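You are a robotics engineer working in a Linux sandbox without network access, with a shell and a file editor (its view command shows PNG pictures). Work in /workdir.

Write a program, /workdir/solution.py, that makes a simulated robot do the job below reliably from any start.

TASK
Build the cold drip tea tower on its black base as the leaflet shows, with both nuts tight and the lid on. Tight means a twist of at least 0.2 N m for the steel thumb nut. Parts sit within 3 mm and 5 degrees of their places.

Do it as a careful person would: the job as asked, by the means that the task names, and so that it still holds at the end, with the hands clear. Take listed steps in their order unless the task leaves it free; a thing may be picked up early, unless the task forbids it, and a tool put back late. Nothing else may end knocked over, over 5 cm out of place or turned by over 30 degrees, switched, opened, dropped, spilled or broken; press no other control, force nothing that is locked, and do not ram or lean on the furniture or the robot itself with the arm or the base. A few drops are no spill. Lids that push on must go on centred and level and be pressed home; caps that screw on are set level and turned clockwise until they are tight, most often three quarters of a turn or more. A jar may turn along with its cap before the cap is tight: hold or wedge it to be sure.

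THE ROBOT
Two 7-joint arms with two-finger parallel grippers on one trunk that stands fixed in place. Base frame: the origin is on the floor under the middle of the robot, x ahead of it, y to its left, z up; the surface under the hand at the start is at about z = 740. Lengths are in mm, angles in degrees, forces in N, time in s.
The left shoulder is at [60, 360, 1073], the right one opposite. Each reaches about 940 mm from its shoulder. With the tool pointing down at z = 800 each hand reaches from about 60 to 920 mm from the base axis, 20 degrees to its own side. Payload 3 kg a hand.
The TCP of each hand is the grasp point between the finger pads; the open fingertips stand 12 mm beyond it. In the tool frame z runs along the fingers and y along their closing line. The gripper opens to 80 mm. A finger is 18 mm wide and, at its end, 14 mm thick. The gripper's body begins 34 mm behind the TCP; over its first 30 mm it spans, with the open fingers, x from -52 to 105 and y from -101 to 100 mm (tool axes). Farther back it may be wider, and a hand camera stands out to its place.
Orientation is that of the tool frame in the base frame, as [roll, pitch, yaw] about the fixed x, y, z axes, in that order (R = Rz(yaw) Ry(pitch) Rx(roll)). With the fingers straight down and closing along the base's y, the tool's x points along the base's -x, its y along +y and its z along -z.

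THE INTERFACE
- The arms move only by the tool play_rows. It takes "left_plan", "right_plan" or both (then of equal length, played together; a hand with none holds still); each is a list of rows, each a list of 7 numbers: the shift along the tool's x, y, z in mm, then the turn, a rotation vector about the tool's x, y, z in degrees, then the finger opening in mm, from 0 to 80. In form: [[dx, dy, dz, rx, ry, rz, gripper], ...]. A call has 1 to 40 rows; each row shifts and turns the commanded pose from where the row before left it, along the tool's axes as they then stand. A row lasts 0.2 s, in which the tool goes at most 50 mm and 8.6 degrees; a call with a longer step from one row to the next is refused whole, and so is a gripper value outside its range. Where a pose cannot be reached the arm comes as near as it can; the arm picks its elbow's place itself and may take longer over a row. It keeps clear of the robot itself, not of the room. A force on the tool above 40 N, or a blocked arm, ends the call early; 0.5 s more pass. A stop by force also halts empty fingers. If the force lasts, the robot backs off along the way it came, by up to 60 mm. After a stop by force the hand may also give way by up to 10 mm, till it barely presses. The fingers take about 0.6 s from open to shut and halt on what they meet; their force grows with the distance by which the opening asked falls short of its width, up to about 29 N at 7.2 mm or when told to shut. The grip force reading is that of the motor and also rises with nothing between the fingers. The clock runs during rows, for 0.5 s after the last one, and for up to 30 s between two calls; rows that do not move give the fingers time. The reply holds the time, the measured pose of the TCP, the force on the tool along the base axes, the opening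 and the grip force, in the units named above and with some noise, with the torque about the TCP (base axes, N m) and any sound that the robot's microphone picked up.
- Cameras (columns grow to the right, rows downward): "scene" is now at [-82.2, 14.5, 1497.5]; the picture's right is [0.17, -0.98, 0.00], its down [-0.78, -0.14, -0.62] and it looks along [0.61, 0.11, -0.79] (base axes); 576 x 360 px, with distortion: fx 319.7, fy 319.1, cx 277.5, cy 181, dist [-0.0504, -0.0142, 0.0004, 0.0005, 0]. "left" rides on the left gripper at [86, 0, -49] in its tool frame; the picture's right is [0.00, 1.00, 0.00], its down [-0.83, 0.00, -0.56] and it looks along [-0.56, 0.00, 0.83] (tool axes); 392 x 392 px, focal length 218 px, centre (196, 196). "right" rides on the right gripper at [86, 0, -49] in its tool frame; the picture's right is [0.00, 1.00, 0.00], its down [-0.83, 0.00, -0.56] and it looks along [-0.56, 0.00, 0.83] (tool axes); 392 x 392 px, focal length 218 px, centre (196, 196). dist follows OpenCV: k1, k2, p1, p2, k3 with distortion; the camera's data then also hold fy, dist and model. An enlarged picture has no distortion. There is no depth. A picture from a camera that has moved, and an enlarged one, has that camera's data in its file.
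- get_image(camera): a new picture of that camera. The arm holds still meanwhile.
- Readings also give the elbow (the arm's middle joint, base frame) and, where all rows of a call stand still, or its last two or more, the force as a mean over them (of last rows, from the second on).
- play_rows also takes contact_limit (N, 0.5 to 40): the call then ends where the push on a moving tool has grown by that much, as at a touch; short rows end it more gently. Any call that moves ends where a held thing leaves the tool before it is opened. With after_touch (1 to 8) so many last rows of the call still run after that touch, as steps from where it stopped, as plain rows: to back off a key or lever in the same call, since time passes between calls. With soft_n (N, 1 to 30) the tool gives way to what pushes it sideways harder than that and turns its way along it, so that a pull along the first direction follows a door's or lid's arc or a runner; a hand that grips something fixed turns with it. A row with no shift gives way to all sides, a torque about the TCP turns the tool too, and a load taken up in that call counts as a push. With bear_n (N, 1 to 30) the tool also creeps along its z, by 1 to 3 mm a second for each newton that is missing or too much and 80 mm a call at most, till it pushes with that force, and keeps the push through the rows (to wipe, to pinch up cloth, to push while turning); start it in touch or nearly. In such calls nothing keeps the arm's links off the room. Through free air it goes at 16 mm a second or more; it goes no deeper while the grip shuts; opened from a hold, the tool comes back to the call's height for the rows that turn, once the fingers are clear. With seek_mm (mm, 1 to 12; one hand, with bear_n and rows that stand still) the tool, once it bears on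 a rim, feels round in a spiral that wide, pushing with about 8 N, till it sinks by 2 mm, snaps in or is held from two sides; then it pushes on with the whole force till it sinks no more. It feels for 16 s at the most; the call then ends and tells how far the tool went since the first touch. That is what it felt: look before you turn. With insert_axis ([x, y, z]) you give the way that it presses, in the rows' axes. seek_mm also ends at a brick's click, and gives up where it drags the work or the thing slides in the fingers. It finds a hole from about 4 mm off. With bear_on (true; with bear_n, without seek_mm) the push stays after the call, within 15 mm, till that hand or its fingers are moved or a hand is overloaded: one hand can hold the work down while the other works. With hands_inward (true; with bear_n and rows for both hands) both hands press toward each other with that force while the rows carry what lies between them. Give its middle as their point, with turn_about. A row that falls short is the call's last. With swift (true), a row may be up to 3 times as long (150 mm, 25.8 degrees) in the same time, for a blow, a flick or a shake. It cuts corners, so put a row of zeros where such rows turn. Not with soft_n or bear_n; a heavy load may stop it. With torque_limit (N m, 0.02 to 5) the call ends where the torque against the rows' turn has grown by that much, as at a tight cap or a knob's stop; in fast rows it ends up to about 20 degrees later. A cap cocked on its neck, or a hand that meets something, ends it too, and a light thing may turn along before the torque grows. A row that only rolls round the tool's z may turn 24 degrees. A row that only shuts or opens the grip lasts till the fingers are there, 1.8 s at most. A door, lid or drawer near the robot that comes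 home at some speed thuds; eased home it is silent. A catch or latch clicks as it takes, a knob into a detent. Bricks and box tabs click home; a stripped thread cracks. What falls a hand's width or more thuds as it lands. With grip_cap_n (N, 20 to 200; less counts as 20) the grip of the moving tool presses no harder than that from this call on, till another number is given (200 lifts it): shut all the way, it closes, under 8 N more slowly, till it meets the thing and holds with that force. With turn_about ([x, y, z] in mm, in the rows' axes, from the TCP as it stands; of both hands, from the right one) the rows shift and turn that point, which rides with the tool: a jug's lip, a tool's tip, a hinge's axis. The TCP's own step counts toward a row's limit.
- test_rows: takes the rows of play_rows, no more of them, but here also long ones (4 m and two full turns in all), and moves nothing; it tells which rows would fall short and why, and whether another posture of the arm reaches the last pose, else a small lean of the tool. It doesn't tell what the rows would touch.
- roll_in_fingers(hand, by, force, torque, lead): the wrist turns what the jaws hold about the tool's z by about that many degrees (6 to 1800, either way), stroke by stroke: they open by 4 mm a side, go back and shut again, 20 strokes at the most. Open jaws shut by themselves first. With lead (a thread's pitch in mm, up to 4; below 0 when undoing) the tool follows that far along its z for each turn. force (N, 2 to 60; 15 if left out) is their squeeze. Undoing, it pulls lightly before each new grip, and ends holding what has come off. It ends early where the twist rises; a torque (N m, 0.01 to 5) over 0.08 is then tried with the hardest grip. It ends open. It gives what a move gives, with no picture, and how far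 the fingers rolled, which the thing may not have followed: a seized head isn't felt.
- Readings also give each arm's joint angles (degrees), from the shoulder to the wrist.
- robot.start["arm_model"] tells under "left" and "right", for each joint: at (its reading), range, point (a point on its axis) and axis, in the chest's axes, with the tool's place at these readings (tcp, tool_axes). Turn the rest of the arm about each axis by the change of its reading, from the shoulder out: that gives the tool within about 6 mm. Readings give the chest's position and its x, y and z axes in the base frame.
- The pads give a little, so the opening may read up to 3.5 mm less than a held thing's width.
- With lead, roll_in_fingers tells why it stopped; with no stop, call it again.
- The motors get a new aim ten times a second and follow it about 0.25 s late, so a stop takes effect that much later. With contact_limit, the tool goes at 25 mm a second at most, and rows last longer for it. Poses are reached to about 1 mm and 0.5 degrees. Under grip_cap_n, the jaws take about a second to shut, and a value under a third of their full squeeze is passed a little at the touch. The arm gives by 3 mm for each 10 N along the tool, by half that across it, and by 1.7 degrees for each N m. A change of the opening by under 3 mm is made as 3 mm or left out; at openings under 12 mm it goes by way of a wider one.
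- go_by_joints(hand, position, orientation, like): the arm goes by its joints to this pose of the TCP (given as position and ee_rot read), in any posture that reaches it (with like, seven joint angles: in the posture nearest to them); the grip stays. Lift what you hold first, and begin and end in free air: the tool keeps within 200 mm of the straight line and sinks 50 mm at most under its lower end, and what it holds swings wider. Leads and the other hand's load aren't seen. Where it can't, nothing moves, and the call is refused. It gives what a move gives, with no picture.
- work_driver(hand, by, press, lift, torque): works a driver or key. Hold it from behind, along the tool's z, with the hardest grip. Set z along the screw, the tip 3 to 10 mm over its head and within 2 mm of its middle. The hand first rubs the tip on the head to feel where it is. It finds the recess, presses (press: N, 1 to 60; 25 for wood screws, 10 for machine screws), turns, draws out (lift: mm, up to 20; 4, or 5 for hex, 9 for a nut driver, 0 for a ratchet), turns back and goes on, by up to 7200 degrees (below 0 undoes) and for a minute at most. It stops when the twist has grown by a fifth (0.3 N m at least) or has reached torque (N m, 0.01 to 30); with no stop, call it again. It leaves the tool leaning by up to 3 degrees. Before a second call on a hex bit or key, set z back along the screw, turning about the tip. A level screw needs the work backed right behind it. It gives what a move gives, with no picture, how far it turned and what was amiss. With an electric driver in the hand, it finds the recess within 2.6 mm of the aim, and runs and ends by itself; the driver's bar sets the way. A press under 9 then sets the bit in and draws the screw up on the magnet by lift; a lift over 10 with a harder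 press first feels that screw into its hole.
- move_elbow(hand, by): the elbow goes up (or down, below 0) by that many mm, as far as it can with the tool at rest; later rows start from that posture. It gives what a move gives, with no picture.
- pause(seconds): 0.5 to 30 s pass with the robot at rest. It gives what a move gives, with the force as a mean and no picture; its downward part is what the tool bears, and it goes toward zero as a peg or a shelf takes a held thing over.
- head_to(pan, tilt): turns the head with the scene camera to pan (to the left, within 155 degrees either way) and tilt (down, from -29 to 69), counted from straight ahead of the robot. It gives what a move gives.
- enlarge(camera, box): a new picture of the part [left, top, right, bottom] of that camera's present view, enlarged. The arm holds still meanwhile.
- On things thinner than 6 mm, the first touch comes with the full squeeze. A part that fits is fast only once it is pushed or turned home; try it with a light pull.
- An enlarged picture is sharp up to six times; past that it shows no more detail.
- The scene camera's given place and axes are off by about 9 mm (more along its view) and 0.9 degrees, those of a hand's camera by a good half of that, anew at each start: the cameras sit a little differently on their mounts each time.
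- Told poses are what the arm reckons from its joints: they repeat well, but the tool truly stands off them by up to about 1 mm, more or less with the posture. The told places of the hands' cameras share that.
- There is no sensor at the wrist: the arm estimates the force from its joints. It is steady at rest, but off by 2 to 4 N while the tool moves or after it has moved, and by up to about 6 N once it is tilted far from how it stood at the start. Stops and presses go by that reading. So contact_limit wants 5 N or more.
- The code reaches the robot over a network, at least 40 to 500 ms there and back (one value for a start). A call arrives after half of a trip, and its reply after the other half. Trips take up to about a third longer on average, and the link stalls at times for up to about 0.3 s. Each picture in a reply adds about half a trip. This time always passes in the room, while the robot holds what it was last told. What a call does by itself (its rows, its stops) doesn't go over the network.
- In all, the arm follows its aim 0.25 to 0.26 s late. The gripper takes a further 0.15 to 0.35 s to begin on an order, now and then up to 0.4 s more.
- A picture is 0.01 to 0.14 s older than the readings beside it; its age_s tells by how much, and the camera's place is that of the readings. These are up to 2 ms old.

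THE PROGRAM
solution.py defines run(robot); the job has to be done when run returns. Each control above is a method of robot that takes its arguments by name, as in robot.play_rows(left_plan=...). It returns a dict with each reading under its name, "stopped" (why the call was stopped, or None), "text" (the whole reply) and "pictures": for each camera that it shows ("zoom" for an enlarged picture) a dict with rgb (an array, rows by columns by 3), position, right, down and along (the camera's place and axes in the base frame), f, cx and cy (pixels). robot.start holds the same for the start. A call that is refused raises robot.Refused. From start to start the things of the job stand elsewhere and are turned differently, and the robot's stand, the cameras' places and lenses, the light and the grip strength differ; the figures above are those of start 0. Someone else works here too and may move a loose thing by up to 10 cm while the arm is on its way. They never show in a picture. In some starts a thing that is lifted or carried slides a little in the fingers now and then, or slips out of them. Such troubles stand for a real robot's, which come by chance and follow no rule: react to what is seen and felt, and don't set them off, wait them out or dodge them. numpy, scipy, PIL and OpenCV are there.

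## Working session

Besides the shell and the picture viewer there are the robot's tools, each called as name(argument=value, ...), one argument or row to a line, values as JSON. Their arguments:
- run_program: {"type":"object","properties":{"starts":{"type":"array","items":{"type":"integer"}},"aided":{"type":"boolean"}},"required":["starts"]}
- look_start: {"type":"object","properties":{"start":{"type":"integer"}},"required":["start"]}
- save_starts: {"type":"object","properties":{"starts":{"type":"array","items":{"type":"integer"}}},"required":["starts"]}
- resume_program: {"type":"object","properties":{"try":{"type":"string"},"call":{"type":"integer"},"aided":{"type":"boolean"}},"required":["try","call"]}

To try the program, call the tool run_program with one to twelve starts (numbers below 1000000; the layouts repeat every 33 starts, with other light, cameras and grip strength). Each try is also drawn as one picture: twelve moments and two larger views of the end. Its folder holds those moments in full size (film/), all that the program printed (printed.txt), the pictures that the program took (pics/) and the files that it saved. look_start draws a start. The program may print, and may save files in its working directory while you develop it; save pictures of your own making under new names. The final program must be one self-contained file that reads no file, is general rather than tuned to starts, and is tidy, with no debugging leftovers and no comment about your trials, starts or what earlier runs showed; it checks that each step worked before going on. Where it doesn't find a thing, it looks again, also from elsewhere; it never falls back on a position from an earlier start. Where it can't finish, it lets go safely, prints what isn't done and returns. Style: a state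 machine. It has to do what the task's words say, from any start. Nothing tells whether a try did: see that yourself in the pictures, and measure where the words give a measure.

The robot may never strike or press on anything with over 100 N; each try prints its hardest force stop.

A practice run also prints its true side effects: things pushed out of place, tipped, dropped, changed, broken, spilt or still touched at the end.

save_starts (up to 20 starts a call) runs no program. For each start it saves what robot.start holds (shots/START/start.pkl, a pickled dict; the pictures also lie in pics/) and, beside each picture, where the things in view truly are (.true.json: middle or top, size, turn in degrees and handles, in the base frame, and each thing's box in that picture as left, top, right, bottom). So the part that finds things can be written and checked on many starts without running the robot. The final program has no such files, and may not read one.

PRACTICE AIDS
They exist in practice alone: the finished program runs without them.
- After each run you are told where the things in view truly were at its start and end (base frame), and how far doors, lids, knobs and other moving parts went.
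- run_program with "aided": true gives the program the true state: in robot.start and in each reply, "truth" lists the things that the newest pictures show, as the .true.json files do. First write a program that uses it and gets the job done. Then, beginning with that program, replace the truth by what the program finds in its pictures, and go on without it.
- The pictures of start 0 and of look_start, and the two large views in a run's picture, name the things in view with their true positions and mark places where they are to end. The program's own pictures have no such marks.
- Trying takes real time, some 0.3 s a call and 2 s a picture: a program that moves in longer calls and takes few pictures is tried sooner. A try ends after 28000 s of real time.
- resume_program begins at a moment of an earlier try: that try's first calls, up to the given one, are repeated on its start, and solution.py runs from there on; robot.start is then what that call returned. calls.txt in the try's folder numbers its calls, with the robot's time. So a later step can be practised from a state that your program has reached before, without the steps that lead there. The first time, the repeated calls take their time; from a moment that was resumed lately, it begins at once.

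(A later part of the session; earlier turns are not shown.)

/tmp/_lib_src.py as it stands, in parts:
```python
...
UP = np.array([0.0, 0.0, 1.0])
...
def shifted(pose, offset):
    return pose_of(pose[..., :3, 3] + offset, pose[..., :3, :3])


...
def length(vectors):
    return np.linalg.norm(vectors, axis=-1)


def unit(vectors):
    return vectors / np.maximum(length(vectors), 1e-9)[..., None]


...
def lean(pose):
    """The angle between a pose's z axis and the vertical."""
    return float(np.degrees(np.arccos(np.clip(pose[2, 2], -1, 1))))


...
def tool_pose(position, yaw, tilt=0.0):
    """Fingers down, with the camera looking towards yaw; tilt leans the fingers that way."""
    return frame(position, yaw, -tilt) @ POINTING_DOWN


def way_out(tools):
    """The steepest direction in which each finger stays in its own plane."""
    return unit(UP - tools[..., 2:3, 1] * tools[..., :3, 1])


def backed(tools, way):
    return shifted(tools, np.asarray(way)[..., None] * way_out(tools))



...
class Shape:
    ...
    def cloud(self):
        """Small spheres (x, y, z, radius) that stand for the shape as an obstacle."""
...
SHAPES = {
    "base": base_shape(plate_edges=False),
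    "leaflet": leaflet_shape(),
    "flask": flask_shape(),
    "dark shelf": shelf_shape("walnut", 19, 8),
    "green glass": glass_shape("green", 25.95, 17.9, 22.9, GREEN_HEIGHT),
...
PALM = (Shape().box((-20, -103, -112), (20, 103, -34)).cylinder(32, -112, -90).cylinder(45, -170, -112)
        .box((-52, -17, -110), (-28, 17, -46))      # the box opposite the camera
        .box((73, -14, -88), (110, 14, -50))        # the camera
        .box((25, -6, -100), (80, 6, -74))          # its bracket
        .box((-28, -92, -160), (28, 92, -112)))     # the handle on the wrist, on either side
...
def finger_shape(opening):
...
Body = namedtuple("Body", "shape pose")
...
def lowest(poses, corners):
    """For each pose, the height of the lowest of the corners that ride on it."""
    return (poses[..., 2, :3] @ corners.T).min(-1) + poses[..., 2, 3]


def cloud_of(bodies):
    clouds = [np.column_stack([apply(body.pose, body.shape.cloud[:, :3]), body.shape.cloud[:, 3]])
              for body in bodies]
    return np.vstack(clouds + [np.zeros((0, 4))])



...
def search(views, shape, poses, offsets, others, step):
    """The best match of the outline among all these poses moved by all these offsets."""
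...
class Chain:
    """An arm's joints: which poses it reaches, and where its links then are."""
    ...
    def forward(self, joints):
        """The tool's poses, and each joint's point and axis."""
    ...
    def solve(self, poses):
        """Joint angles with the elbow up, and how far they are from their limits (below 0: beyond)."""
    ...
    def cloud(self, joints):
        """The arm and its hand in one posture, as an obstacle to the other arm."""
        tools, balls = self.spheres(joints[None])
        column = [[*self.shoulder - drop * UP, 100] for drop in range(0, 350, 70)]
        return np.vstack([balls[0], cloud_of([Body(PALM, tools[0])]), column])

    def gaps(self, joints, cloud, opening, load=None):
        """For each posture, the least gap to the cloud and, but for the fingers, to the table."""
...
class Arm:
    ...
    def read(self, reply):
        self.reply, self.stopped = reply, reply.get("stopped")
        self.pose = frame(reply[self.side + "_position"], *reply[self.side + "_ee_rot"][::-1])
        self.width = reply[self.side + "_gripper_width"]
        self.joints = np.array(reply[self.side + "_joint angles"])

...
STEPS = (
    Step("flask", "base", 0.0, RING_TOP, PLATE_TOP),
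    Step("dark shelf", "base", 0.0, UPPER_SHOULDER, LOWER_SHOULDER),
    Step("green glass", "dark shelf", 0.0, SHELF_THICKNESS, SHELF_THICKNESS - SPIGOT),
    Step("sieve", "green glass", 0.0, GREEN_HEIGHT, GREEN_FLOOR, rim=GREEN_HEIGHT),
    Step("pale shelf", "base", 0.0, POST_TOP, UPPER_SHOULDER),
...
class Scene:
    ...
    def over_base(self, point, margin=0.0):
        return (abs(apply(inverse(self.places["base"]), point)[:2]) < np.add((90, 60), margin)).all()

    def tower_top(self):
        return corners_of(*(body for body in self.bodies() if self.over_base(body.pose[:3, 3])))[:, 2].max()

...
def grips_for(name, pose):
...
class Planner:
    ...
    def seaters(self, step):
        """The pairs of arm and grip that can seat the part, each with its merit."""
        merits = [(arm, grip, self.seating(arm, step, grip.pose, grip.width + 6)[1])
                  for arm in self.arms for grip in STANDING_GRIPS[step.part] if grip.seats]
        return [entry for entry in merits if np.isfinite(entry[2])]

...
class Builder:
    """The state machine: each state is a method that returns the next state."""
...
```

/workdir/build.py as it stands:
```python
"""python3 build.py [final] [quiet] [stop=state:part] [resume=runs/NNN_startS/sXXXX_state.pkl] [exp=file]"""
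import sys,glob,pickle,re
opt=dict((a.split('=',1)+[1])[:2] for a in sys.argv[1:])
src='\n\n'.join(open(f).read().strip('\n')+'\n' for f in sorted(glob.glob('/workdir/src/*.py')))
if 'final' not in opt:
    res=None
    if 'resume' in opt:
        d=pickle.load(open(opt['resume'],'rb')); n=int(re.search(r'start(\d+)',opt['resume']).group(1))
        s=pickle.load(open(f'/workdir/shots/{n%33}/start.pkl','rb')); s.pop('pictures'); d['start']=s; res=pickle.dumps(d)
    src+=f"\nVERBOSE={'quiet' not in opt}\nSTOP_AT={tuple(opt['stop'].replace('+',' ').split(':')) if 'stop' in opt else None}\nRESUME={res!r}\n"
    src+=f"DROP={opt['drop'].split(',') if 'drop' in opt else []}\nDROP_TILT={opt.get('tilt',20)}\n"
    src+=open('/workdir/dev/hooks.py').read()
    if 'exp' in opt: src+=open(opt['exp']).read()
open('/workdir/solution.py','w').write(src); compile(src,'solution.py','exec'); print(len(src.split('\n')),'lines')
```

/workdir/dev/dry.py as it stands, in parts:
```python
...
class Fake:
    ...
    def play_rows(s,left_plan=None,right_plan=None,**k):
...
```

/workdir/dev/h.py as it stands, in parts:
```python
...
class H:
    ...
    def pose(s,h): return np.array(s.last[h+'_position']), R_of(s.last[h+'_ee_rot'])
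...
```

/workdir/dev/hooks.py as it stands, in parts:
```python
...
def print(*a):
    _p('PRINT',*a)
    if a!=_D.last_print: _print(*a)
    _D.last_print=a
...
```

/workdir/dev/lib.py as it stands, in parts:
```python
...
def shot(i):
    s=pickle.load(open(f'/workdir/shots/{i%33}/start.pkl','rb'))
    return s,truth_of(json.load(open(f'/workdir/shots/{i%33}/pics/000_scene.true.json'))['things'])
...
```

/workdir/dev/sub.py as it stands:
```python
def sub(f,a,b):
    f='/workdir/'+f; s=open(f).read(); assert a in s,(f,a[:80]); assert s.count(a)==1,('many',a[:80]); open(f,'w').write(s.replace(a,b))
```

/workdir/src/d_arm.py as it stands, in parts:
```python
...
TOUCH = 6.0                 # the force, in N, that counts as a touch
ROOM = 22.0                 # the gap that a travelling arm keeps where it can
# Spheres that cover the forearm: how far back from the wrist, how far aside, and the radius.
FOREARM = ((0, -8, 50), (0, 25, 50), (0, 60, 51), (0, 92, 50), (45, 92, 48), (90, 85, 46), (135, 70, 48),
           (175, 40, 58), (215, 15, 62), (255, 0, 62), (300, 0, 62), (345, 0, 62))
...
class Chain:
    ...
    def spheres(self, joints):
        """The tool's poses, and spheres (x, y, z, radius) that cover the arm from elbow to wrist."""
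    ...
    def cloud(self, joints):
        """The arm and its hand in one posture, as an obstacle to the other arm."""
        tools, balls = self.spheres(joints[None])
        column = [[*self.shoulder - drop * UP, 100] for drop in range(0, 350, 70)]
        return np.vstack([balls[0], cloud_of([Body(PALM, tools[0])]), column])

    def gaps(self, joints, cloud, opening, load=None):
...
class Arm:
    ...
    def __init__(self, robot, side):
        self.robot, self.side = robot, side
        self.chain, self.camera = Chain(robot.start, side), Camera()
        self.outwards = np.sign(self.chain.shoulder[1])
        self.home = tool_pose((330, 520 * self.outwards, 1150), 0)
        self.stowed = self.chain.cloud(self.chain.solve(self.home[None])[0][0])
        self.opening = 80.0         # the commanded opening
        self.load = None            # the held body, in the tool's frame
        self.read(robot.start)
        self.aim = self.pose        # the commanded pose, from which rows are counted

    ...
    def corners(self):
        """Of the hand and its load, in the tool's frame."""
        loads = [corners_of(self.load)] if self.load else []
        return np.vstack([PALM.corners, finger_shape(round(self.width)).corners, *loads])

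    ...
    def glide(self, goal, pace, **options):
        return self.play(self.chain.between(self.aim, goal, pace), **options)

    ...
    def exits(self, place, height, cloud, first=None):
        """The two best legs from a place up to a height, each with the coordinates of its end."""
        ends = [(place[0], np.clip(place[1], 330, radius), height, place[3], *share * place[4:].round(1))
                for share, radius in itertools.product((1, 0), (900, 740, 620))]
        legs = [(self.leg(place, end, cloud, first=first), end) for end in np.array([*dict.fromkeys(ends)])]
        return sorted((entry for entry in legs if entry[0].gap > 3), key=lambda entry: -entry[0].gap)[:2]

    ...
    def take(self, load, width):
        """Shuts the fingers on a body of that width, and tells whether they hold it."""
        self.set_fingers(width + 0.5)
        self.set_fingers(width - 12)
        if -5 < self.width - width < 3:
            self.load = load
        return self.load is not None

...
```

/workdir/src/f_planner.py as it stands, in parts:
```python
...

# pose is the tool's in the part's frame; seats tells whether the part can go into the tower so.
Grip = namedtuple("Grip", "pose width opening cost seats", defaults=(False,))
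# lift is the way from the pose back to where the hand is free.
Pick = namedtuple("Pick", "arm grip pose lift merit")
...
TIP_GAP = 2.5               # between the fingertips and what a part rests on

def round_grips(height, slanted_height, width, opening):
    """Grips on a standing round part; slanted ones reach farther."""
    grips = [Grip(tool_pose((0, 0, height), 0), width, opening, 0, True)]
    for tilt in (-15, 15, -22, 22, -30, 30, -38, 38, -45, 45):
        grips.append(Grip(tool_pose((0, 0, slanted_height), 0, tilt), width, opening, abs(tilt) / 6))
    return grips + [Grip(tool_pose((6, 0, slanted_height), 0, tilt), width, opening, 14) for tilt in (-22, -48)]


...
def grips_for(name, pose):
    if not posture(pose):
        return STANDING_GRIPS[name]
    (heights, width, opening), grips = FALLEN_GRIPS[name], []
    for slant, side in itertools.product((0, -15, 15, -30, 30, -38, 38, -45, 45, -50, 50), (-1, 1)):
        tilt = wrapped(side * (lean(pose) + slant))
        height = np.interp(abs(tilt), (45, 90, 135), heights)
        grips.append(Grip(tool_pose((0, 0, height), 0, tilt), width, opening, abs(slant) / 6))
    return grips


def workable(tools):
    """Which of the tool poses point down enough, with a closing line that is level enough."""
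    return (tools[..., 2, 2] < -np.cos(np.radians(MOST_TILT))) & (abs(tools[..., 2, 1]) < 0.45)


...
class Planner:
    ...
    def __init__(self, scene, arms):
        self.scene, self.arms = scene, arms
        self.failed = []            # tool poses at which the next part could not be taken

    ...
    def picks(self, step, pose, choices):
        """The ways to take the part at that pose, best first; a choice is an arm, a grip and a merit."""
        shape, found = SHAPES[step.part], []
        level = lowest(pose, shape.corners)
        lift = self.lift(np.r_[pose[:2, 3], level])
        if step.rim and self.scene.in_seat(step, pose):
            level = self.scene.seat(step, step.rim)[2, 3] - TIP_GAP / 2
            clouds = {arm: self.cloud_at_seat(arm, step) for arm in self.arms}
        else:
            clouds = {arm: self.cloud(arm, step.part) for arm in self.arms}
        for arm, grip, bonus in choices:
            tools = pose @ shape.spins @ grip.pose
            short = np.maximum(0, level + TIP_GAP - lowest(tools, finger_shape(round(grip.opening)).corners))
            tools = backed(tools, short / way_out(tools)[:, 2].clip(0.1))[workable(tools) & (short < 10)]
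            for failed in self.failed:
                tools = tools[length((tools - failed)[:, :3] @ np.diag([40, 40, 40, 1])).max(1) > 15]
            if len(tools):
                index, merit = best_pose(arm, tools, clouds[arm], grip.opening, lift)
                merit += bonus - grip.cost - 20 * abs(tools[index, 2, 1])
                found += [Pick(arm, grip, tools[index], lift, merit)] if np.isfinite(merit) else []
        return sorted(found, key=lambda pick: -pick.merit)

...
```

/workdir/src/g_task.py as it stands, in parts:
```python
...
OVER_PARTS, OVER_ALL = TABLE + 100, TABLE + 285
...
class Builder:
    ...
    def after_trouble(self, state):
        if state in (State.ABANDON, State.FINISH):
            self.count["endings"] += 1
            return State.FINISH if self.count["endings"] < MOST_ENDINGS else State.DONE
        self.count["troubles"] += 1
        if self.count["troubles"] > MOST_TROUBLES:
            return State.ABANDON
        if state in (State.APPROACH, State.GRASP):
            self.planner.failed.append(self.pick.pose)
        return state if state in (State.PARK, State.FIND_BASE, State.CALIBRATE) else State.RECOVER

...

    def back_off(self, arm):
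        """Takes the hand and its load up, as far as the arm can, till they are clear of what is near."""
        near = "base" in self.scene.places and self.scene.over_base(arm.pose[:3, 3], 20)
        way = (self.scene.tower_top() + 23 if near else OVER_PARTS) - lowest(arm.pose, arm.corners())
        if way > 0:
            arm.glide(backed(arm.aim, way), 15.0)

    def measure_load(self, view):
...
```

```bash
cd /workdir && export OMP_NUM_THREADS=1 && cat > dev/t21.py <<'EOF'
exec(open('/workdir/dev/lib.py').read())
class R: pass
def load(f):
    import re
    d=pickle.load(open(f,'rb')); s,T=shot(int(re.search(r'start(\d+)',f).group(1))); r=R(); r.start=s
    b=Builder(r); b.scene.places,b.scene.built,b.scene.table,b.scene.disturbed=d['places'],d['built'],d['table'],d['disturbed']
    b.steps=[s for s in STEPS if s.part in [t[0] for t in d['steps']]]
    for a,e in zip(b.arms,d['arms']):
        a.aim=a.pose=e['aim']; a.opening=a.width=e['opening']; a.load=e['load'] and Body(SHAPES[e['load'][0]],e['load'][1]); a.joints=a.chain.solve(a.pose[None])[0][0]
    return b
if __name__=='__main__':
    b=load(glob.glob('runs/017_start46/s0078_choose.pkl')[0]); a=b.arms[0]
    for z in (760,786,826):
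      out=[]
      for tilt in (0,15,30,45,55,65,75,85):
        rs=np.arange(700,1100,5.); poses=np.array([tool_pose((60+r,360,z),0,tilt) for r in rs])
        ok=np.ones(len(rs),bool)
        for up in (0,100):
            j,e=a.chain.solve(shifted(poses,up*UP)); ok&=e>=0
        out.append((tilt,int(rs[ok].max()) if ok.any() else None))
      print(z,out)
    st=b.step; pose=b.scene.places[st.part]
    picks=b.planner.picks(st,pose,list(itertools.product(b.arms,grips_for(st.part,pose),[0.0])))
    print([(p.arm.side,round(180-lean(p.pose)),round(p.merit)) for p in picks])
    print(b.arms[0].chain.limits)
EOF
python3 dev/t21.py
cat > dev/e6.py <<'EOF'

def experiment(b):
    arm=b.arms[1]; r=b.robot._r; arm.aim=arm.pose
    _print(arm.pose[:3,3], b.arms[0].pose[:3,3])
    for dz in (30,45,60,100,200):
        try: _print(dz, r.test_rows(right_plan=[[0,0,dz,0,0,0,40]])['text'])
        except r.Refused as e: _print('refused',e)
    res=r.test_rows(right_plan=[[0,0,10,0,0,0,40]]*20); _print({k:v for k,v in res.items() if k!='pictures'})
    res=r.play_rows(right_plan=[[0,0,10,0,0,0,40]]*15); _print(res['text'][:1500])
    r.head_to(pan=40,tilt=55); r.get_image(camera='scene')
EOF
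python3 build.py resume=runs/017_start41/s0173_choose.pkl exp=dev/e6.py; sed -n 172,180p runs/017_start41/calls.txt | cut -c1-200
```

```text
760 [(0, 795), (15, 840), (30, 875), (45, 890), (55, 885), (65, 875), (75, None), (85, None)]
786 [(0, 800), (15, 845), (30, 880), (45, 895), (55, 895), (65, 885), (75, None), (85, None)]
826 [(0, 800), (15, 850), (30, 890), (45, 905), (55, 910), (65, 900), (75, 885), (85, None)]
[]
[[-164.  164.]
 [ -99.   99.]
 [-164.  164.]
 [  30.  174.]
 [-164.  164.]
 [ -33.  179.]
 [-209.  119.]]
2354 lines
172 305.8 s enlarge
173 306.4 s enlarge
174 308.3 s play_rows
175 310.7 s go_by_joints
176 312.4 s go_by_joints
177 313.7 s go_by_joints
178 315.2 s play_rows
179 316.2 s play_rows
180 318.0 s go_by_joints
```

resume_program(
  try="runs/017_start41",
  call=175,
  aided=true,
)

```text
start 41: the program ran to its end; ended at 320 s after 9 calls; force stops 0; side effects: none; picture: runs/018_start41/film.png
truly, at the start (base frame, mm): tea tower base middle [522.0, 168.0, 852.0], turned -175.0 degrees; amber tea flask middle [764.0, 254.0, 773.0], turned 162.0 degrees; green leaf glass middle [725.0, -63.0, 778.0], turned 23.0 degrees; blue water glass middle [286.0, 133.0, 786.0], turned -10.0 degrees; dark lower shelf middle [413.0, -33.0, 747.0], turned -42.0 degrees; pale upper shelf middle [818.0, 59.0, 747.0], turned 0.0 degrees; leaf sieve middle [280.0, 298.0, 769.0], turned 56.0 degrees; wooden tower lid middle [405.0, 338.0, 756.0], turned -105.0 degrees; steel thumb nut middle [666.0, 254.0, 748.0], turned -82.0 degrees; steel thumb nut middle [579.0, 10.0, 748.0], turned 169.0 degrees; tea tower leaflet middle [691.0, 434.0, 873.0], turned -6.0 degrees
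truly, at the end (base frame, mm): tea tower base middle [522.0, 168.0, 852.0], turned -175.0 degrees; amber tea flask middle [522.0, 168.0, 797.0], turned -92.0 degrees; green leaf glass middle [522.0, 168.0, 874.0], turned 69.0 degrees; blue water glass middle [286.0, 133.0, 786.0], turned -10.0 degrees; pale upper shelf middle [818.0, 59.0, 747.0], turned 0.0 degrees; leaf sieve middle [280.0, 298.0, 769.0], turned 56.0 degrees; wooden tower lid middle [405.0, 338.0, 756.0], turned -105.0 degrees; steel thumb nut middle [666.0, 254.0, 748.0], turned -82.0 degrees; steel thumb nut middle [579.0, 10.0, 748.0], turned 169.0 degrees; tea tower leaflet middle [691.0, 434.0, 873.0], turned -6.0 degrees
9.7  520.1 1150. ]
30 every row is in reach
45 every row is in reach
60 every row is in reach
100 every row is in reach
200 every row is in reach
{'stopped': None, 'text': 'every row is in reach', 'every row is in reach': '', 'truth': [{'name': 'tea tower base', 'centre': [522.0, 168.0, 852.0], 'size': [180.0, 120.0, 224.0], 'yaw': -175.0, 'tilt': 0, 'foot_top_z': [740.0, 964.0]}, {'name': 'amber tea flask', 'centre': [522.0, 168.0, 797.0], 'size': [56.0, 56.0, 66.0], 'yaw': -92.0, 'tilt': 0, 'foot_top_z': [764.0, 830.0]}, {'name': 'green leaf glass', 'centre': [522.0, 168.0, 874.0], 'size': [52.0, 52.0, 76.0], 'yaw': 69.0, 'tilt': 0, 'foot_top_z': [836.0, 912.0]}, {'name': 'blue water glass', 'centre': [286.0, 133.0, 786.0], 'size': [58.0, 58.0, 92.0], 'yaw': -10.0, 'tilt': 0, 'foot_top_z': [740.0, 832.0]}, {'name': 'dark lower shelf', 'centre': [522.0, 168.0, 851.0], 'size': [164.0, 58.0, 14.0], 'yaw': 5.0, 'tilt': 0, 'foot_top_z': [844.0, 858.0]}, {'name': 'pale upper shelf', 'centre': [818.0, 59.0, 747.0], 'size': [164.0, 58.0, 14.0], 'yaw': 0.0, 'tilt': 0, 'foot_top_z':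 [740.0, 754.0]}, {'name': 'leaf sieve', 'centre': [280.0, 298.0, 769.0], 'size': [44.0, 44.0, 58.0], 'yaw': 56.0, 'tilt': 0, 'foot_top_z': [740.0, 798.0]}, {'name': 'wooden tower lid', 'centre': [405.0, 338.0, 756.0], 'size': [59.0, 59.0, 32.0], 'yaw': -105.0, 'tilt': 0, 'foot_top_z': [740.0, 772.0]}, {'name': 'steel thumb nut', 'centre': [666.0, 254.0, 748.0], 'size': [26.0, 26.0, 16.0], 'yaw': -82.0, 'tilt': 0, 'foot_top_z': [740.0, 756.0]}, {'name': 'steel thumb nut', 'centre': [579.0, 10.0, 748.0], 'size': [26.0, 26.0, 16.0], 'yaw': 169.0, 'tilt': 0, 'foot_top_z': [740.0, 756.0]}]}
t: 317.3
left_position: [329.8, 520.1, 1150.0]
left_ee_rot: [179.9, -0.1, -179.8]
left_wrist_force: [2.1, -0.1, 0.1]
left_moment: [-0.17, 0.09, -0.03]
left_gripper_width: 18.6
left_gripper_force: 0.0
left_joint angles: [-30.3, -45.3, -0.2, 147.0, -0.3, 78.4, -30.2]
left_elbow: [-83.9, 275.9, 1354.0]
right_position: [279.6, 299.2, 849.2]
right_ee_rot: [-179.9, -0.2, -54.1]
right_wrist_force: [0.1, -1.4, 1.5]
right_moment: [0.21, -0.03, -0.19]
right_gripper_width: 39.5
right_gripper_force: 0.1
right_joint angles: [46.5, 46.0, 30.5, 90.7, -28.2, 51.1, -38.5]
right_elbow: [219.9, -129.9, 1240.9]
right joints allow a turn about the tool's z of: [20.0, -180.0]
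chest position: [0.1, 0.1, 1073.1]
chest axes: [[1.0, 0.0, 0.0], [0.0, 1.0, 0.0], [0.0, 0.0, 1.0]]
head pan, tilt: [0.1, 50.0]
calls 0 pics 0 t 0 cpu 0
```

```bash
cd /workdir && export OMP_NUM_THREADS=1 && cat > dev/t22.py <<'EOF'
exec(open('/workdir/dev/lib.py').read())
import re
s,T=shot(0); ch={k:Chain(s,n) for k,n in(('l','left'),('r','right'))}
ok=[];bad=[]
for f in sorted(glob.glob('runs/01[1-9]*/log.txt')):
    side=None; last={}
    for l in open(f):
        m=re.search(r'route (l|r)',l)
        if m: side=m.group(1)
        m=re.search(r'go_by_joints (l|r) .* j \[(.*?)\]',l)
        if m: j=np.array(eval(m.group(2)),float); ok.append((m.group(1),j)); last[m.group(1)]=j
        if 'REFUSED go_by' in l:
            m=re.search(r"'like': array\((\[.*?\])\)",l)
            if m: bad.append((side,np.array(eval(m.group(1)),float),f,last.get(side)))
def info(k,j):
    t,p,a=ch[k].forward(j[None]); m=[1,1 if k=='r' else -1,1]
    return p[0,3]*m,p[0,4]*m,t[0,:3,3]*m
seen=set()
for k,j,f,la in bad:
    if (k,tuple(j.round())) in seen: continue
    seen.add((k,tuple(j.round()))); e,w,t=info(k,j); print(f[5:16],k,j.round(),'elbow',e.round(),'wrist',w.round(),'tool',t.round(),'from',la)
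rows=[(j[0],k,j,*info(k,j)) for k,j in ok]
rows.sort(key=lambda r:-r[0]); print(len(rows))
for r in rows[:22]: print(r[1],r[2],'elbow',r[3].round(),'wrist',r[4].round(),'tool',r[5].round())
EOF
python3 dev/t22.py
```

```text
015_start34 l [  54.   10.    0.  106.  -36.   49. -106.] elbow [ 140. -252. 1371.] wrist [ 366.   55. 1278.] tool [ 499.  140. 1117.] from [ 18.  35.  -1.  68.  33.  64. 107.]
015_start34 l [36. 22. -1. 87. -1. 56.  0.] elbow [ 220. -246. 1334.] wrist [ 539.  -22. 1284.] tool [ 652.   54. 1105.] from [ 18.  35.  -1.  68.  33.  64. 107.]
017_start41 r [ 72.  37.   0.  92.  -0.  52. -54.] elbow [ 141. -118. 1278.] wrist [ 252.  216. 1105.] tool [280. 299. 898.] from [ 73.  30.  -2.  87.   1.  63. -55.]
017_start41 r [ 72.  33.  -1.  90.   0.  57. -55.] elbow [ 135. -130. 1293.] wrist [ 252.  219. 1156.] tool [281. 302. 949.] from [ 73.  30.  -2.  87.   1.  63. -55.]
017_start41 r [ 72.  37.   0.  92.  -0.  52. -78.] elbow [ 141. -118. 1278.] wrist [ 252.  216. 1104.] tool [280. 299. 897.] from [ 69.  11.   2.  93.   0.  76. -78.]
017_start41 r [ 70.  33.   2.  92.  -1.  55. -78.] elbow [ 141. -131. 1292.] wrist [ 253.  212. 1137.] tool [279. 296. 930.] from [ 68.  30.   4.  92.  -2.  58. -77.]
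2170
r [ 73.  20.   1.  97. -17.  49.  49.] elbow [ 113. -182. 1342.] wrist [ 217.  183. 1241.] tool [ 282.  307. 1065.]
r [ 73.  30.  -2.  87.   1.  63. -55.] elbow [ 130. -141. 1306.] wrist [ 253.  218. 1205.] tool [283. 301. 998.]
r [ 72.   5.   2. 117. -18.  44.  51.] elbow [  91. -255. 1381.] wrist [ 192.  100. 1247.] tool [ 254.  226. 1071.]
r [ 72.  31.  -1.  88.   0.  60. -55.] elbow [ 133. -138. 1302.] wrist [ 256.  217. 1188.] tool [287. 303. 982.]
r [ 72.  19.   0.  90.   0.  72. -54.] elbow [ 116. -188. 1345.] wrist [ 236.  183. 1298.] tool [ 262.  263. 1090.]
r [ 71.  32.   1.  89.  -1.  59. -54.] elbow [ 136. -135. 1298.] wrist [ 250.  219. 1171.] tool [278. 302. 964.]
r [ 71.  12.   1.  80.   0.  88. -54.] elbow [ 106. -221. 1365.] wrist [ 226.  147. 1434.] tool [ 252.  230. 1227.]
r [ 69.  11.   2.  93.   0.  76. -78.] elbow [ 108. -227. 1368.] wrist [ 236.  144. 1355.] tool [ 263.  228. 1148.]
r [ 69.   9.   0. 106.   0.  65.  69.] elbow [ 107. -238. 1372.] wrist [ 244.  120. 1285.] tool [ 275.  202. 1078.]
r [ 68.  24.   4.  92.  -1.  64. -78.] elbow [ 131. -169. 1328.] wrist [ 248.  194. 1235.] tool [ 273.  279. 1028.]
r [ 68.  30.   4.  92.  -2.  58. -77.] elbow [ 140. -145. 1306.] wrist [ 253.  207. 1173.] tool [279. 291. 966.]
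r [67.  7.  3. 97.  0. 75. 69.] elbow [ 103. -248. 1377.] wrist [ 237.  121. 1364.] tool [ 267.  208. 1159.]
r [ 66.  10.   3. 108.  -1.  62.  70.] elbow [ 111. -234. 1370.] wrist [ 246.  119. 1263.] tool [ 278.  201. 1056.]
r [ 66.   9.   3. 106.   0.  65.  69.] elbow [ 109. -239. 1373.] wrist [ 246.  119. 1285.] tool [ 276.  202. 1078.]
r [65. 27.  2. 82. -9. 63. 46.] elbow [ 149. -162. 1317.] wrist [ 302.  197. 1271.] tool [ 366.  296. 1079.]
r [ 65.  11.   7.  93.  -1.  76. -78.] elbow [ 110. -228. 1368.] wrist [ 232.  145. 1356.] tool [ 258.  229. 1149.]
r [65.  8.  4. 85. -1. 87. 70.] elbow [ 108. -244. 1375.] wrist [ 247.  118. 1437.] tool [ 280.  200. 1230.]
l [  64.   16.   -2.   86.    0.   78. -143.] elbow [ 135. -212. 1354.] wrist [ 319.  135. 1355.] tool [ 362.  212. 1148.]
r [ 62.  -4.   2. 111.   0.  73.   4.] elbow [  85. -305. 1394.] wrist [ 257.   46. 1361.] tool [ 296.  125. 1154.]
r [ 62.  -1.   2. 120.   0.  61.   4.] elbow [  93. -291. 1391.] wrist [ 258.   47. 1277.] tool [ 297.  126. 1070.]
r [ 62.  19.   0.  81.   0.  78. -21.] elbow [ 145. -200. 1345.] wrist [ 329.  146. 1360.] tool [ 374.  230. 1156.]
l [  62.   20.    0.  101.    0.   58. -143.] elbow [ 147. -196. 1342.] wrist [ 321.  132. 1215.] tool [ 364.  213. 1009.]
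```

View /workdir/runs/018_start41/film.png

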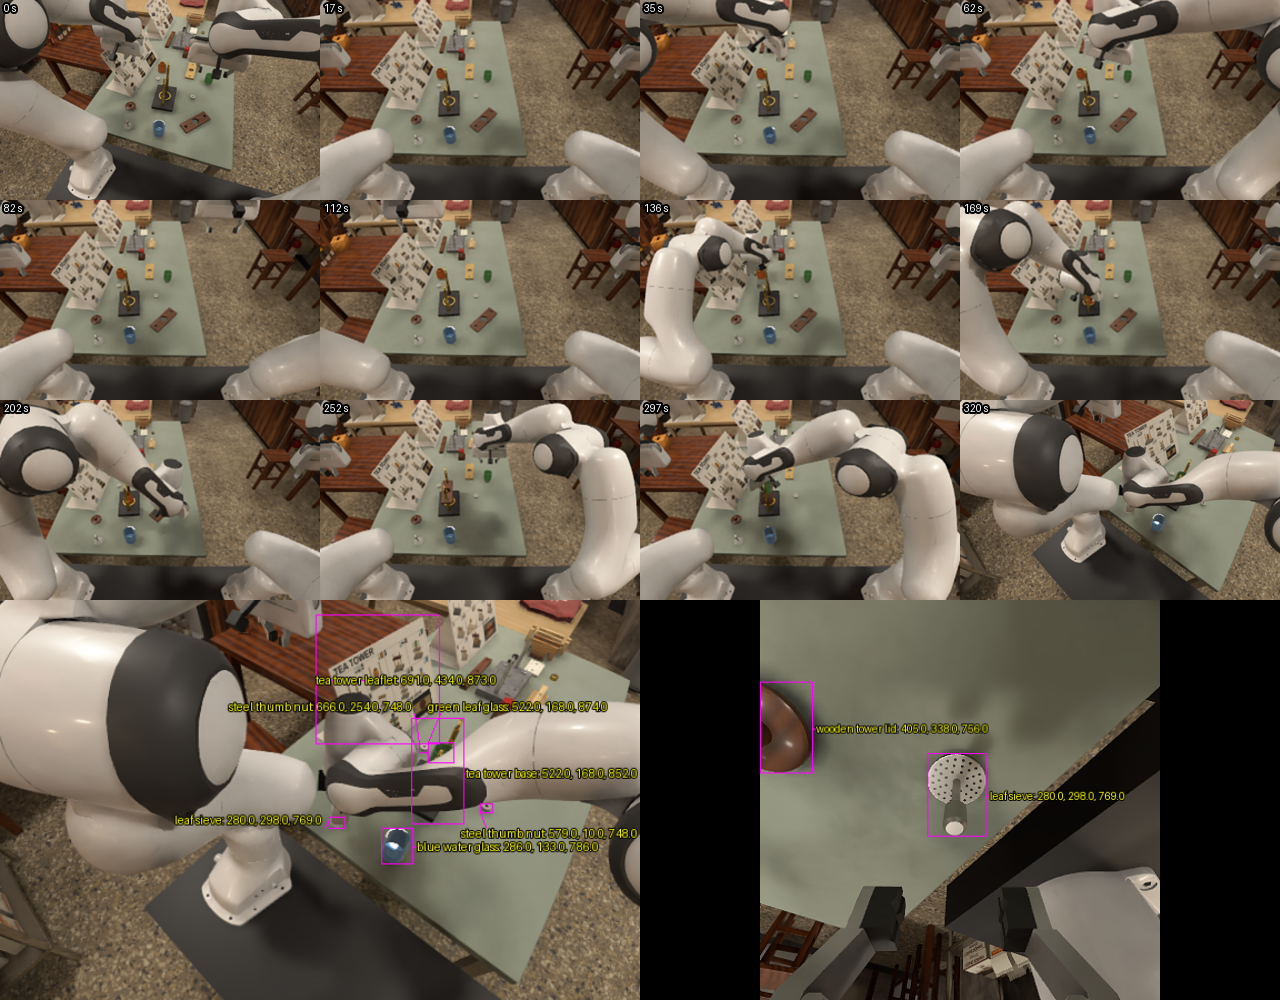

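```bash
cd /workdir && export OMP_NUM_THREADS=1 && tail -32 runs/017_start41/log.txt | cut -c1-200 | head -16; ls runs/017_start41/s02*; cat > dev/t23.py <<'EOF'
exec(open('/workdir/dev/t21.py').read().split("if __name__")[0])
b=load('runs/017_start41/s0173_choose.pkl'); st=b.step; pose=b.scene.places[st.part]
se=b.planner.seaters(st); print([(a.side,round(m)) for a,g,m in se])
for p in b.planner.picks(st,pose,list(itertools.product(b.arms,grips_for(st.part,pose),[0.0]))):
    j,e=p.arm.chain.solve(p.pose[None]); print(p.arm.side,round(180-lean(p.pose)),round(p.merit),j.round(),e.round(),p.arm.chain.gaps(j,b.planner.cloud(p.arm,st.part),40).round())
a=b.arms[1]
for z in (800,850,900,930,950,970,1000,1050,1100,1150,1200):
    j,e=a.chain.solve(tool_pose((280,300,z),126)[None]); print(z,a.chain.gaps(j,b.arms[0].stowed,40).round(1),a.chain.gaps(j,b.arms[0].stowed[-5:],40).round(1))
print(b.arms[0].stowed[:17].round())
EOF
python3 dev/t23.py
```

```text
[ 415.8 c236] STATE survey sieve cpu 49 pics 67
[ 415.8 c236] PRINT survey, sieve: the right arm has no free way
[ 415.8 c236] STATE recover sieve cpu 49 pics 67
[ 417.0 c237]     rows1 r [277.9, 291.3, 963.6] [179.9, 0.2, -30.2] F [-0.3, 2.0, 0.7] M [-0.26, -0.17, 0.13] w 39.5 j [68, 30, 4, 92, -2, 58, -77]  
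[ 418.0 c238]     rows1 r [277.9, 291.3, 963.6] [179.9, 0.2, -30.2] F [-0.1, 2.3, 0.8] M [-0.28, -0.15, 0.13] w 39.5 j [68, 30, 4, 92, -2, 58, -77]  
[ 418.0 c238] STATE survey sieve cpu 49 pics 67
[ 418.0 c238] PRINT survey, sieve: the right arm has no free way
[ 418.0 c238] STATE recover sieve cpu 49 pics 67
[ 419.2 c239]     rows1 r [277.9, 291.3, 963.6] [179.9, 0.2, -30.2] F [-0.1, 2.1, 0.8] M [-0.27, -0.14, 0.13] w 39.5 j [68, 30, 4, 92, -2, 58, -77]  
[ 420.3 c240]     rows1 r [277.9, 291.3, 963.6] [179.9, 0.2, -30.2] F [-0.2, 2.1, 0.8] M [-0.27, -0.16, 0.13] w 39.5 j [68, 30, 4, 92, -2, 58, -77]  
[ 420.3 c240] STATE survey sieve cpu 49 pics 67
[ 420.3 c240] PRINT survey, sieve: the right arm has no free way
[ 420.3 c240] STATE recover sieve cpu 50 pics 67
[ 421.5 c241]     rows1 r [277.9, 291.3, 963.6] [179.9, 0.2, -30.2] F [-0.3, 2.2, 0.8] M [-0.28, -0.17, 0.13] w 39.5 j [68, 30, 4, 92, -2, 58, -77]  
[ 422.6 c242]     rows1 r [277.9, 291.3, 963.6] [179.9, 0.2, -30.2] F [-0.2, 2.1, 0.8] M [-0.27, -0.15, 0.12] w 39.5 j [68, 30, 4, 92, -2, 58, -77]  
[ 422.6 c242] STATE survey sieve cpu 50 pics 67
runs/017_start41/s0217_choose.pkl
runs/017_start41/s0228_recover.pkl
runs/017_start41/s0230_recover.pkl
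runs/017_start41/s0230_survey.pkl
runs/017_start41/s0232_recover.pkl
runs/017_start41/s0232_survey.pkl
runs/017_start41/s0234_recover.pkl
runs/017_start41/s0234_survey.pkl
runs/017_start41/s0236_recover.pkl
runs/017_start41/s0236_survey.pkl
runs/017_start41/s0238_recover.pkl
runs/017_start41/s0238_survey.pkl
runs/017_start41/s0240_recover.pkl
runs/017_start41/s0240_survey.pkl
runs/017_start41/s0242_recover.pkl
runs/017_start41/s0242_survey.pkl
runs/017_start41/s0244_survey.pkl
[('left', 46), ('right', 46)]
right 22 50 [[  69.   46.    0.   94.   35.   40. -102.]] [53.] [40.]
right 22 49 [[68. 56.  0. 72. 18. 68. 40.]] [42.] [40.]
right 30 48 [[  70.   44.    0.   99.   55.   31. -103.]] [55.] [41.]
right 30 48 [[69. 45.  0. 97. 52. 35. 74.]] [45.] [43.]
right 38 47 [[ 69.  44.   0. 100.  73.  30.  65.]] [54.] [40.]
right 15 46 [[  69.   49.    0.   87.   20.   48. -113.]] [50.] [28.]
right 15 46 [[69. 49.  0. 87. 20. 48. 67.]] [50.] [28.]
right 45 43 [[61. 60.  0. 69. 42. 76. 48.]] [39.] [32.]
right 38 41 [[  63.   54.    0.   78.   41.   65. -128.]] [45.] [25.]
left 45 41 [[  7.  13.   0. 156.  16.  55.   4.]] [18.] [43.]
left 38 40 [[  8.   9.   0. 161.  17.  48.   5.]] [13.] [40.]
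right 22 39 [[67. 57.  0. 71. 18. 68. 40.]] [41.] [44.]
left 30 38 [[ 20.   4.   0. 166. -17.  39.  -6.]] [8.] [38.]
left 30 37 [[  20.    4.    0.  166.  -18.   39. -186.]] [8.] [38.]
right 48 35 [[60. 59.  0. 72. 47. 74. 48.]] [40.] [29.]
left 48 35 [[  6.  15.   0. 153.  15.  59.   4.]] [21.] [42.]
left 38 35 [[  14.    9.    0.  160.    2.   49. -179.]] [14.] [25.]
left 22 33 [[ 17.   1.   0. 171. -15.  29.  -5.]] [3.] [40.]
left 22 33 [[  17.    1.    0.  171.  -15.   29. -185.]] [3.] [40.]
right 45 30 [[  62.   57.    0.   75.   46.   71. -131.]] [42.] [11.]
right 0 30 [[  72.   47.    0.   91.    0.   43. -144.]] [52.] [6.]
left 45 25 [[  16.   14.    0.  155.   -2.   57. -180.]] [19.] [11.]
left 22 24 [[ 18.   2.   0. 170. -18.  29.  -7.]] [4.] [43.]
800 [5.1] [5.1]
850 [5.9] [5.9]
900 [8.7] [8.7]
930 [17.7] [17.7]
950 [26.3] [26.3]
970 [36.6] [36.6]
1000 [46.7] [54.8]
1050 [7.6] [60.]
1100 [-17.7] [60.]
1150 [-20.4] [60.]
1200 [-19.3] [60.]
[[ 250.  482. 1357.   50.]
 [ 267.  454. 1357.   50.]
 [ 285.  424. 1357.   51.]
 [ 301.  396. 1357.   50.]
 [ 263.  374. 1366.   48.]
 [ 222.  357. 1375.   46.]
 [ 176.  347. 1384.   48.]
 [ 127.  353. 1392.   58.]
 [  81.  355. 1401.   62.]
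 [  40.  348. 1409.   62.]
 [   2.  325. 1418.   62.]
 [ -36.  303. 1427.   62.]
 [ -83.  275. 1354.   85.]
 [ 330.  520. 1330.   48.]
 [ 330.  520. 1360.   48.]
 [ 330.  520. 1395.   48.]
 [ 290.  501. 1359.   48.]]
```

```bash
cd /workdir && export OMP_NUM_THREADS=1 && cat > /tmp/p3.py <<'EOF'
exec(open('/workdir/dev/sub.py').read())
G='src/g_task.py'; A='src/d_arm.py'; P='src/f_planner.py'
sub(A,'''        """The arm and its hand in one posture, as an obstacle to the other arm."""
        tools, balls = self.spheres(joints[None])
        column = [[*self.shoulder - drop * UP, 100] for drop in range(0, 350, 70)]
        return np.vstack([balls[0], cloud_of([Body(PALM, tools[0])]), column])
''','''        """The arm and its hand in one posture, with the margin by which the other arm keeps off."""
        tools, balls = self.spheres(joints[None])
        column = [[*self.shoulder - drop * UP, 100] for drop in range(-70, 350, 70)]
        return np.vstack([balls[0], cloud_of([Body(PALM, tools[0])]), column]) + [0, 0, 0, SELF_MARGIN]
''')
sub(A,'''ROOM = 22.0                 # the gap that a travelling arm keeps where it can
''','''ROOM = 22.0                 # the gap that a travelling arm keeps where it can
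SELF_MARGIN = 30.0
''')
sub(A,'(330, 520 * self.outwards, 1150)','(340, 525 * self.outwards, 1220)')
sub(A,'(900, 740, 620))]','(900, 740, 620, 500))]')
sub(A,'if -5 < self.width - width < 3:','if -7 < self.width - width < 3:')
sub(P,'''# pose is the tool's in the part's frame; seats tells whether the part can go into the tower so.
Grip = namedtuple("Grip", "pose width opening cost seats", defaults=(False,))''','''# pose is the tool's in the part's frame; seats tells whether the part can go into the tower so.
# Slanted fingers may stay short of that pose, and take a far part with their tips.
Grip = namedtuple("Grip", "pose width opening cost seats short", defaults=(False, 0.0))''')
sub(P,'''def round_grips(height, slanted_height, width, opening):''','''def far_grips(pose, width, opening):
    return [Grip(pose, width, opening, 8 + short, short=short) for short in (6, 12, 18, 24) if short < 11 + width / 3.5]


def round_grips(height, slanted_height, width, opening):''')
sub(P,'''    return grips + [Grip(tool_pose((6, 0, slanted_height), 0, tilt), width, opening, 14) for tilt in (-22, -48)]
''','''    grips.append(Grip(tool_pose((0, 0, slanted_height), 0, -22), width, opening, 14, short=6))
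    return grips + far_grips(tool_pose((0, 0, slanted_height), 0, -47), width, opening)
''')
sub(P,'''        height = np.interp(abs(tilt), (45, 90, 135), heights)
        grips.append(Grip(tool_pose((0, 0, height), 0, tilt), width, opening, abs(slant) / 6))
''','''        tool = tool_pose((0, 0, np.interp(abs(tilt), (45, 90, 135), heights)), 0, tilt)
        grips.append(Grip(tool, width, opening, abs(slant) / 6))
        grips += far_grips(tool, width, opening)[:3] if abs(slant) == 45 else []
''')
sub(P,'''            short = np.maximum(0, level + TIP_GAP - lowest(tools, finger_shape(round(grip.opening)).corners))
            tools = backed(tools, short / way_out(tools)[:, 2].clip(0.1))[workable(tools) & (short < 10)]
            for failed in self.failed:
                tools = tools[length((tools - failed)[:, :3] @ np.diag([40, 40, 40, 1])).max(1) > 15]
''','''            tools = shifted(tools, -grip.short * unit(tools[:, :3, 2] * [1, 1, 0]))
            deep = np.maximum(0, level + TIP_GAP - lowest(tools, finger_shape(round(grip.opening)).corners))
            tools = backed(tools, deep / way_out(tools)[:, 2].clip(0.1))[workable(tools) & (deep < 10)]
            for failed in (pick.pose for pick in self.failed if pick.arm is arm):
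                tools, bonus = tools[abs((tools - failed) * [40, 40, 40, 1]).max((1, 2)) > 15], bonus - 15
''')
sub(P,'''# tool poses at which the next part could not be taken''','''# the picks with which the next part could not be taken''')
sub(G,'self.planner.failed.append(self.pick.pose)','self.planner.failed.append(self.pick)')
sub(G,'''    def back_off(self, arm):
        """Takes the hand and its load up, as far as the arm can, till they are clear of what is near."""
        near = "base" in self.scene.places and self.scene.over_base(arm.pose[:3, 3], 20)
        way = (self.scene.tower_top() + 23 if near else OVER_PARTS) - lowest(arm.pose, arm.corners())
        if way > 0:
            arm.glide(backed(arm.aim, way), 15.0)
''','''    def back_off(self, arm):
        """Takes the hand and its load up, as far as the arm can, till they are clear of what is near."""
        near = "base" in self.scene.places and self.scene.over_base(arm.pose[:3, 3], 20)
        way = (self.scene.tower_top() + 23 if near else OVER_PARTS) - lowest(arm.pose, arm.corners())
        if arm.pose[2, 3] < OVER_ALL + 60:
            arm.glide(backed(arm.aim, max(way, 25.0)), 15.0)
''')
EOF
python3 /tmp/p3.py && python3 dev/t21.py | tail -8 | head -2; python3 dev/t23.py | head -5; (timeout 560 python3 dev/dry.py all "range(0,17)" > /tmp/d1.txt 2>&1 &  timeout 560 python3 dev/dry.py all "range(17,33)" > /tmp/d2.txt 2>&1; wait; cat /tmp/d1.txt /tmp/d2.txt)
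```

```text
[('left', 47, 4)]
[[-164.  164.]
[('left', 46), ('right', 46)]
right 38 47 [[ 69.  44.   0. 100.  73.  30.  65.]] [54.] [40.]
right 30 46 [[  68.   46.    0.   95.   49.   39. -109.]] [53.] [35.]
right 30 45 [[68. 46.  0. 95. 49. 39. 71.]] [48.] [33.]
right 45 43 [[61. 60.  0. 69. 42. 76. 48.]] [39.] [32.]
0 10s c335 sw166 dark:l*58/18/L0 pale:r*58/18/L0 pale:r58/0/L0   | 
1 23s c394 sw186 dark:l*58/33/L0 green:l*52/45/L0 pale:l*58/33/L0 pale:r58/0/L0 first :l*25/15/L0 second:r*25/22/L0   | 
2 22s c364 sw180 flask:l*56/15/L0 green:l*52/38/L0 pale:r58/0/L0 second:l*25/30/L0   | 
3 18s c362 sw182 flask:r*56/30/L0 green:l*52/22/L0 pale:r58/0/L0 second:l*25/22/L0   | 
4 11s c369 sw204 dark:l*58/18/L0 green:l*52/30/L0 pale:l58/0/L0   | 
5 12s c345 sw175 flask:r*56/47/L0 pale:l*58/0/L0 pale:l58/0/L0   | 
6 16s c379 sw199 flask:r*56/45/L0 dark:l*58/18/L0 green:l*52/30/L0 pale:l58/0/L0   | 
7 16s c362 sw193 flask:l*56/15/L0 pale:l58/0/L0 blue:l*58/47/L0   | 
8 17s c354 sw174 sieve:r*14/38/L0 pale:l*58/18/L0 pale:l58/0/L0 first :l*25/30/L0   | 
9 10s c333 sw176 flask:l*56/22/L0 pale:r58/0/L0   | 
10 13s c335 sw166 flask:l*56/15/L0 pale:l58/0/L0 second:l*25/22/L0   | 
11 12s c365 sw196 green:l*52/22/L0 pale:l58/0/L0 second:l*25/22/L0   | 
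12 20s c365 sw182 dark:l*58/18/L0 green:r*52/15/L0 pale:l58/0/L0 lid:r*18/15/L0   | 
13 17s c389 sw208 flask:l*56/22/L0 dark:r*66/12/L0 green:r*52/38/L0 pale:r58/0/L0   | 
14 23s c399 sw200 dark:l*66/12/L0 green:l*52/30/L0 pale:l58/0/L0 first :r*25/22/L0 lid:r*18/30/L0   | 
15 18s c356 sw174 dark:r*58/18/L0 green:r*52/15/L0 pale:r58/0/L0 first :r*25/38/L0   | 
16 5s c283 sw141 pale:r58/0/L0   | 
17 10s c336 sw181 flask:r*56/22/L0 pale:r58/0/L0   | 
18 9s c323 sw166 pale:r*58/33/L0 pale:r58/0/L0   | 
19 5s c312 sw167 pale:r58/0/L0   | 
20 12s c334 sw167 dark:l*58/0/L0 green:r*52/38/L0 pale:l16/0/L0   | 
21 16s c365 sw200 flask:l*56/30/L0 green:l*52/15/L0 pale:l58/0/L0   | 
22 15s c355 sw168 dark:l*58/18/L0 green:l*52/38/L0 pale:r16/0/L0 first :l*25/22/L0   | 
23 12s c320 sw153 dark:l*58/33/L0 green:l*52/38/L0 pale:r58/0/L0   | 
24 8s c305 sw152 dark:r*65/0/L0 pale:r58/0/L0   | 
25 18s c364 sw184 flask:l*56/22/L0 green:l*52/45/L0 pale:r*70/22/L0 pale:r58/0/L0   | 
26 18s c396 sw217 flask:r*56/30/L0 green:l*52/22/L0 pale:l16/0/L0 second:l*25/22/L0   | 
27 15s c375 sw197 flask:r*56/15/L0 dark:l*58/18/L0 pale:l*58/18/L0 pale:l58/0/L0   | 
28 18s c354 sw171 flask:r*56/15/L0 green:l*52/22/L0 pale:l58/0/L0 second:l*25/22/L0   | 
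29 9s c333 sw178 green:l*52/22/L0 pale:l16/0/L0   | 
30 9s c336 sw180 green:r*52/45/L0 pale:r58/0/L0   | 
31 13s c363 sw193 green:l*52/38/L0 pale:l58/0/L0 second:l*25/38/L0   | 
32 12s c341 sw181 flask:l*56/22/L0 pale:l16/0/L0   | 
```

```bash
cd /workdir && python3 build.py resume=runs/017_start46/s0078_choose.pkl stop=choose:dark+shelf
```

```text
2353 lines
```

resume_program(
  try="runs/017_start46",
  call=78,
  aided=true,
)

```text
start 46: the program ran to its end; ended at 650 s after 401 calls; force stops 0; side effects: none; picture: runs/019_start46/film.png
truly, at the start (base frame, mm): tea tower base middle [480.0, -19.0, 852.0], turned -16.0 degrees; amber tea flask middle [857.0, 88.0, 773.0], turned -132.0 degrees; green leaf glass middle [894.0, -103.0, 778.0], turned 104.0 degrees; blue water glass middle [520.0, 115.0, 786.0], turned -15.0 degrees; dark lower shelf middle [643.0, -2.0, 747.0], turned 92.0 degrees; pale upper shelf middle [766.0, -182.0, 747.0], turned 86.0 degrees; leaf sieve middle [398.0, 191.0, 769.0], turned -112.0 degrees; wooden tower lid middle [438.0, -164.0, 756.0], turned -23.0 degrees; steel thumb nut middle [291.0, -66.0, 748.0], turned 76.0 degrees; steel thumb nut middle [624.0, -194.0, 748.0], turned -151.0 degrees; tea tower leaflet middle [656.0, 287.0, 873.0], turned 0.0 degrees
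truly, at the end (base frame, mm): tea tower base middle [480.0, -19.0, 852.0], turned -16.0 degrees; amber tea flask middle [919.0, 6.0, 773.0], turned -133.0 degrees; green leaf glass middle [894.0, -103.0, 778.0], turned 104.0 degrees; blue water glass middle [520.0, 115.0, 786.0], turned -15.0 degrees; dark lower shelf middle [643.0, -2.0, 747.0], turned 92.0 degrees; pale upper shelf middle [766.0, -182.0, 747.0], turned 86.0 degrees; leaf sieve middle [398.0, 191.0, 769.0], turned -112.0 degrees; wooden tower lid middle [438.0, -164.0, 756.0], turned -23.0 degrees; steel thumb nut middle [291.0, -66.0, 748.0], turned 76.0 degrees; steel thumb nut middle [624.0, -194.0, 748.0], turned -151.0 degrees
grasp, flask: the fingers did not shut on the part
choose, flask: neither hand can get at the part
Not done; these are not in the tower: flask, dark shelf, green glass, sieve, pale shelf, first nut, second nut, blue glass, lid.
calls 401 pics 148 t 650 cpu 123
```

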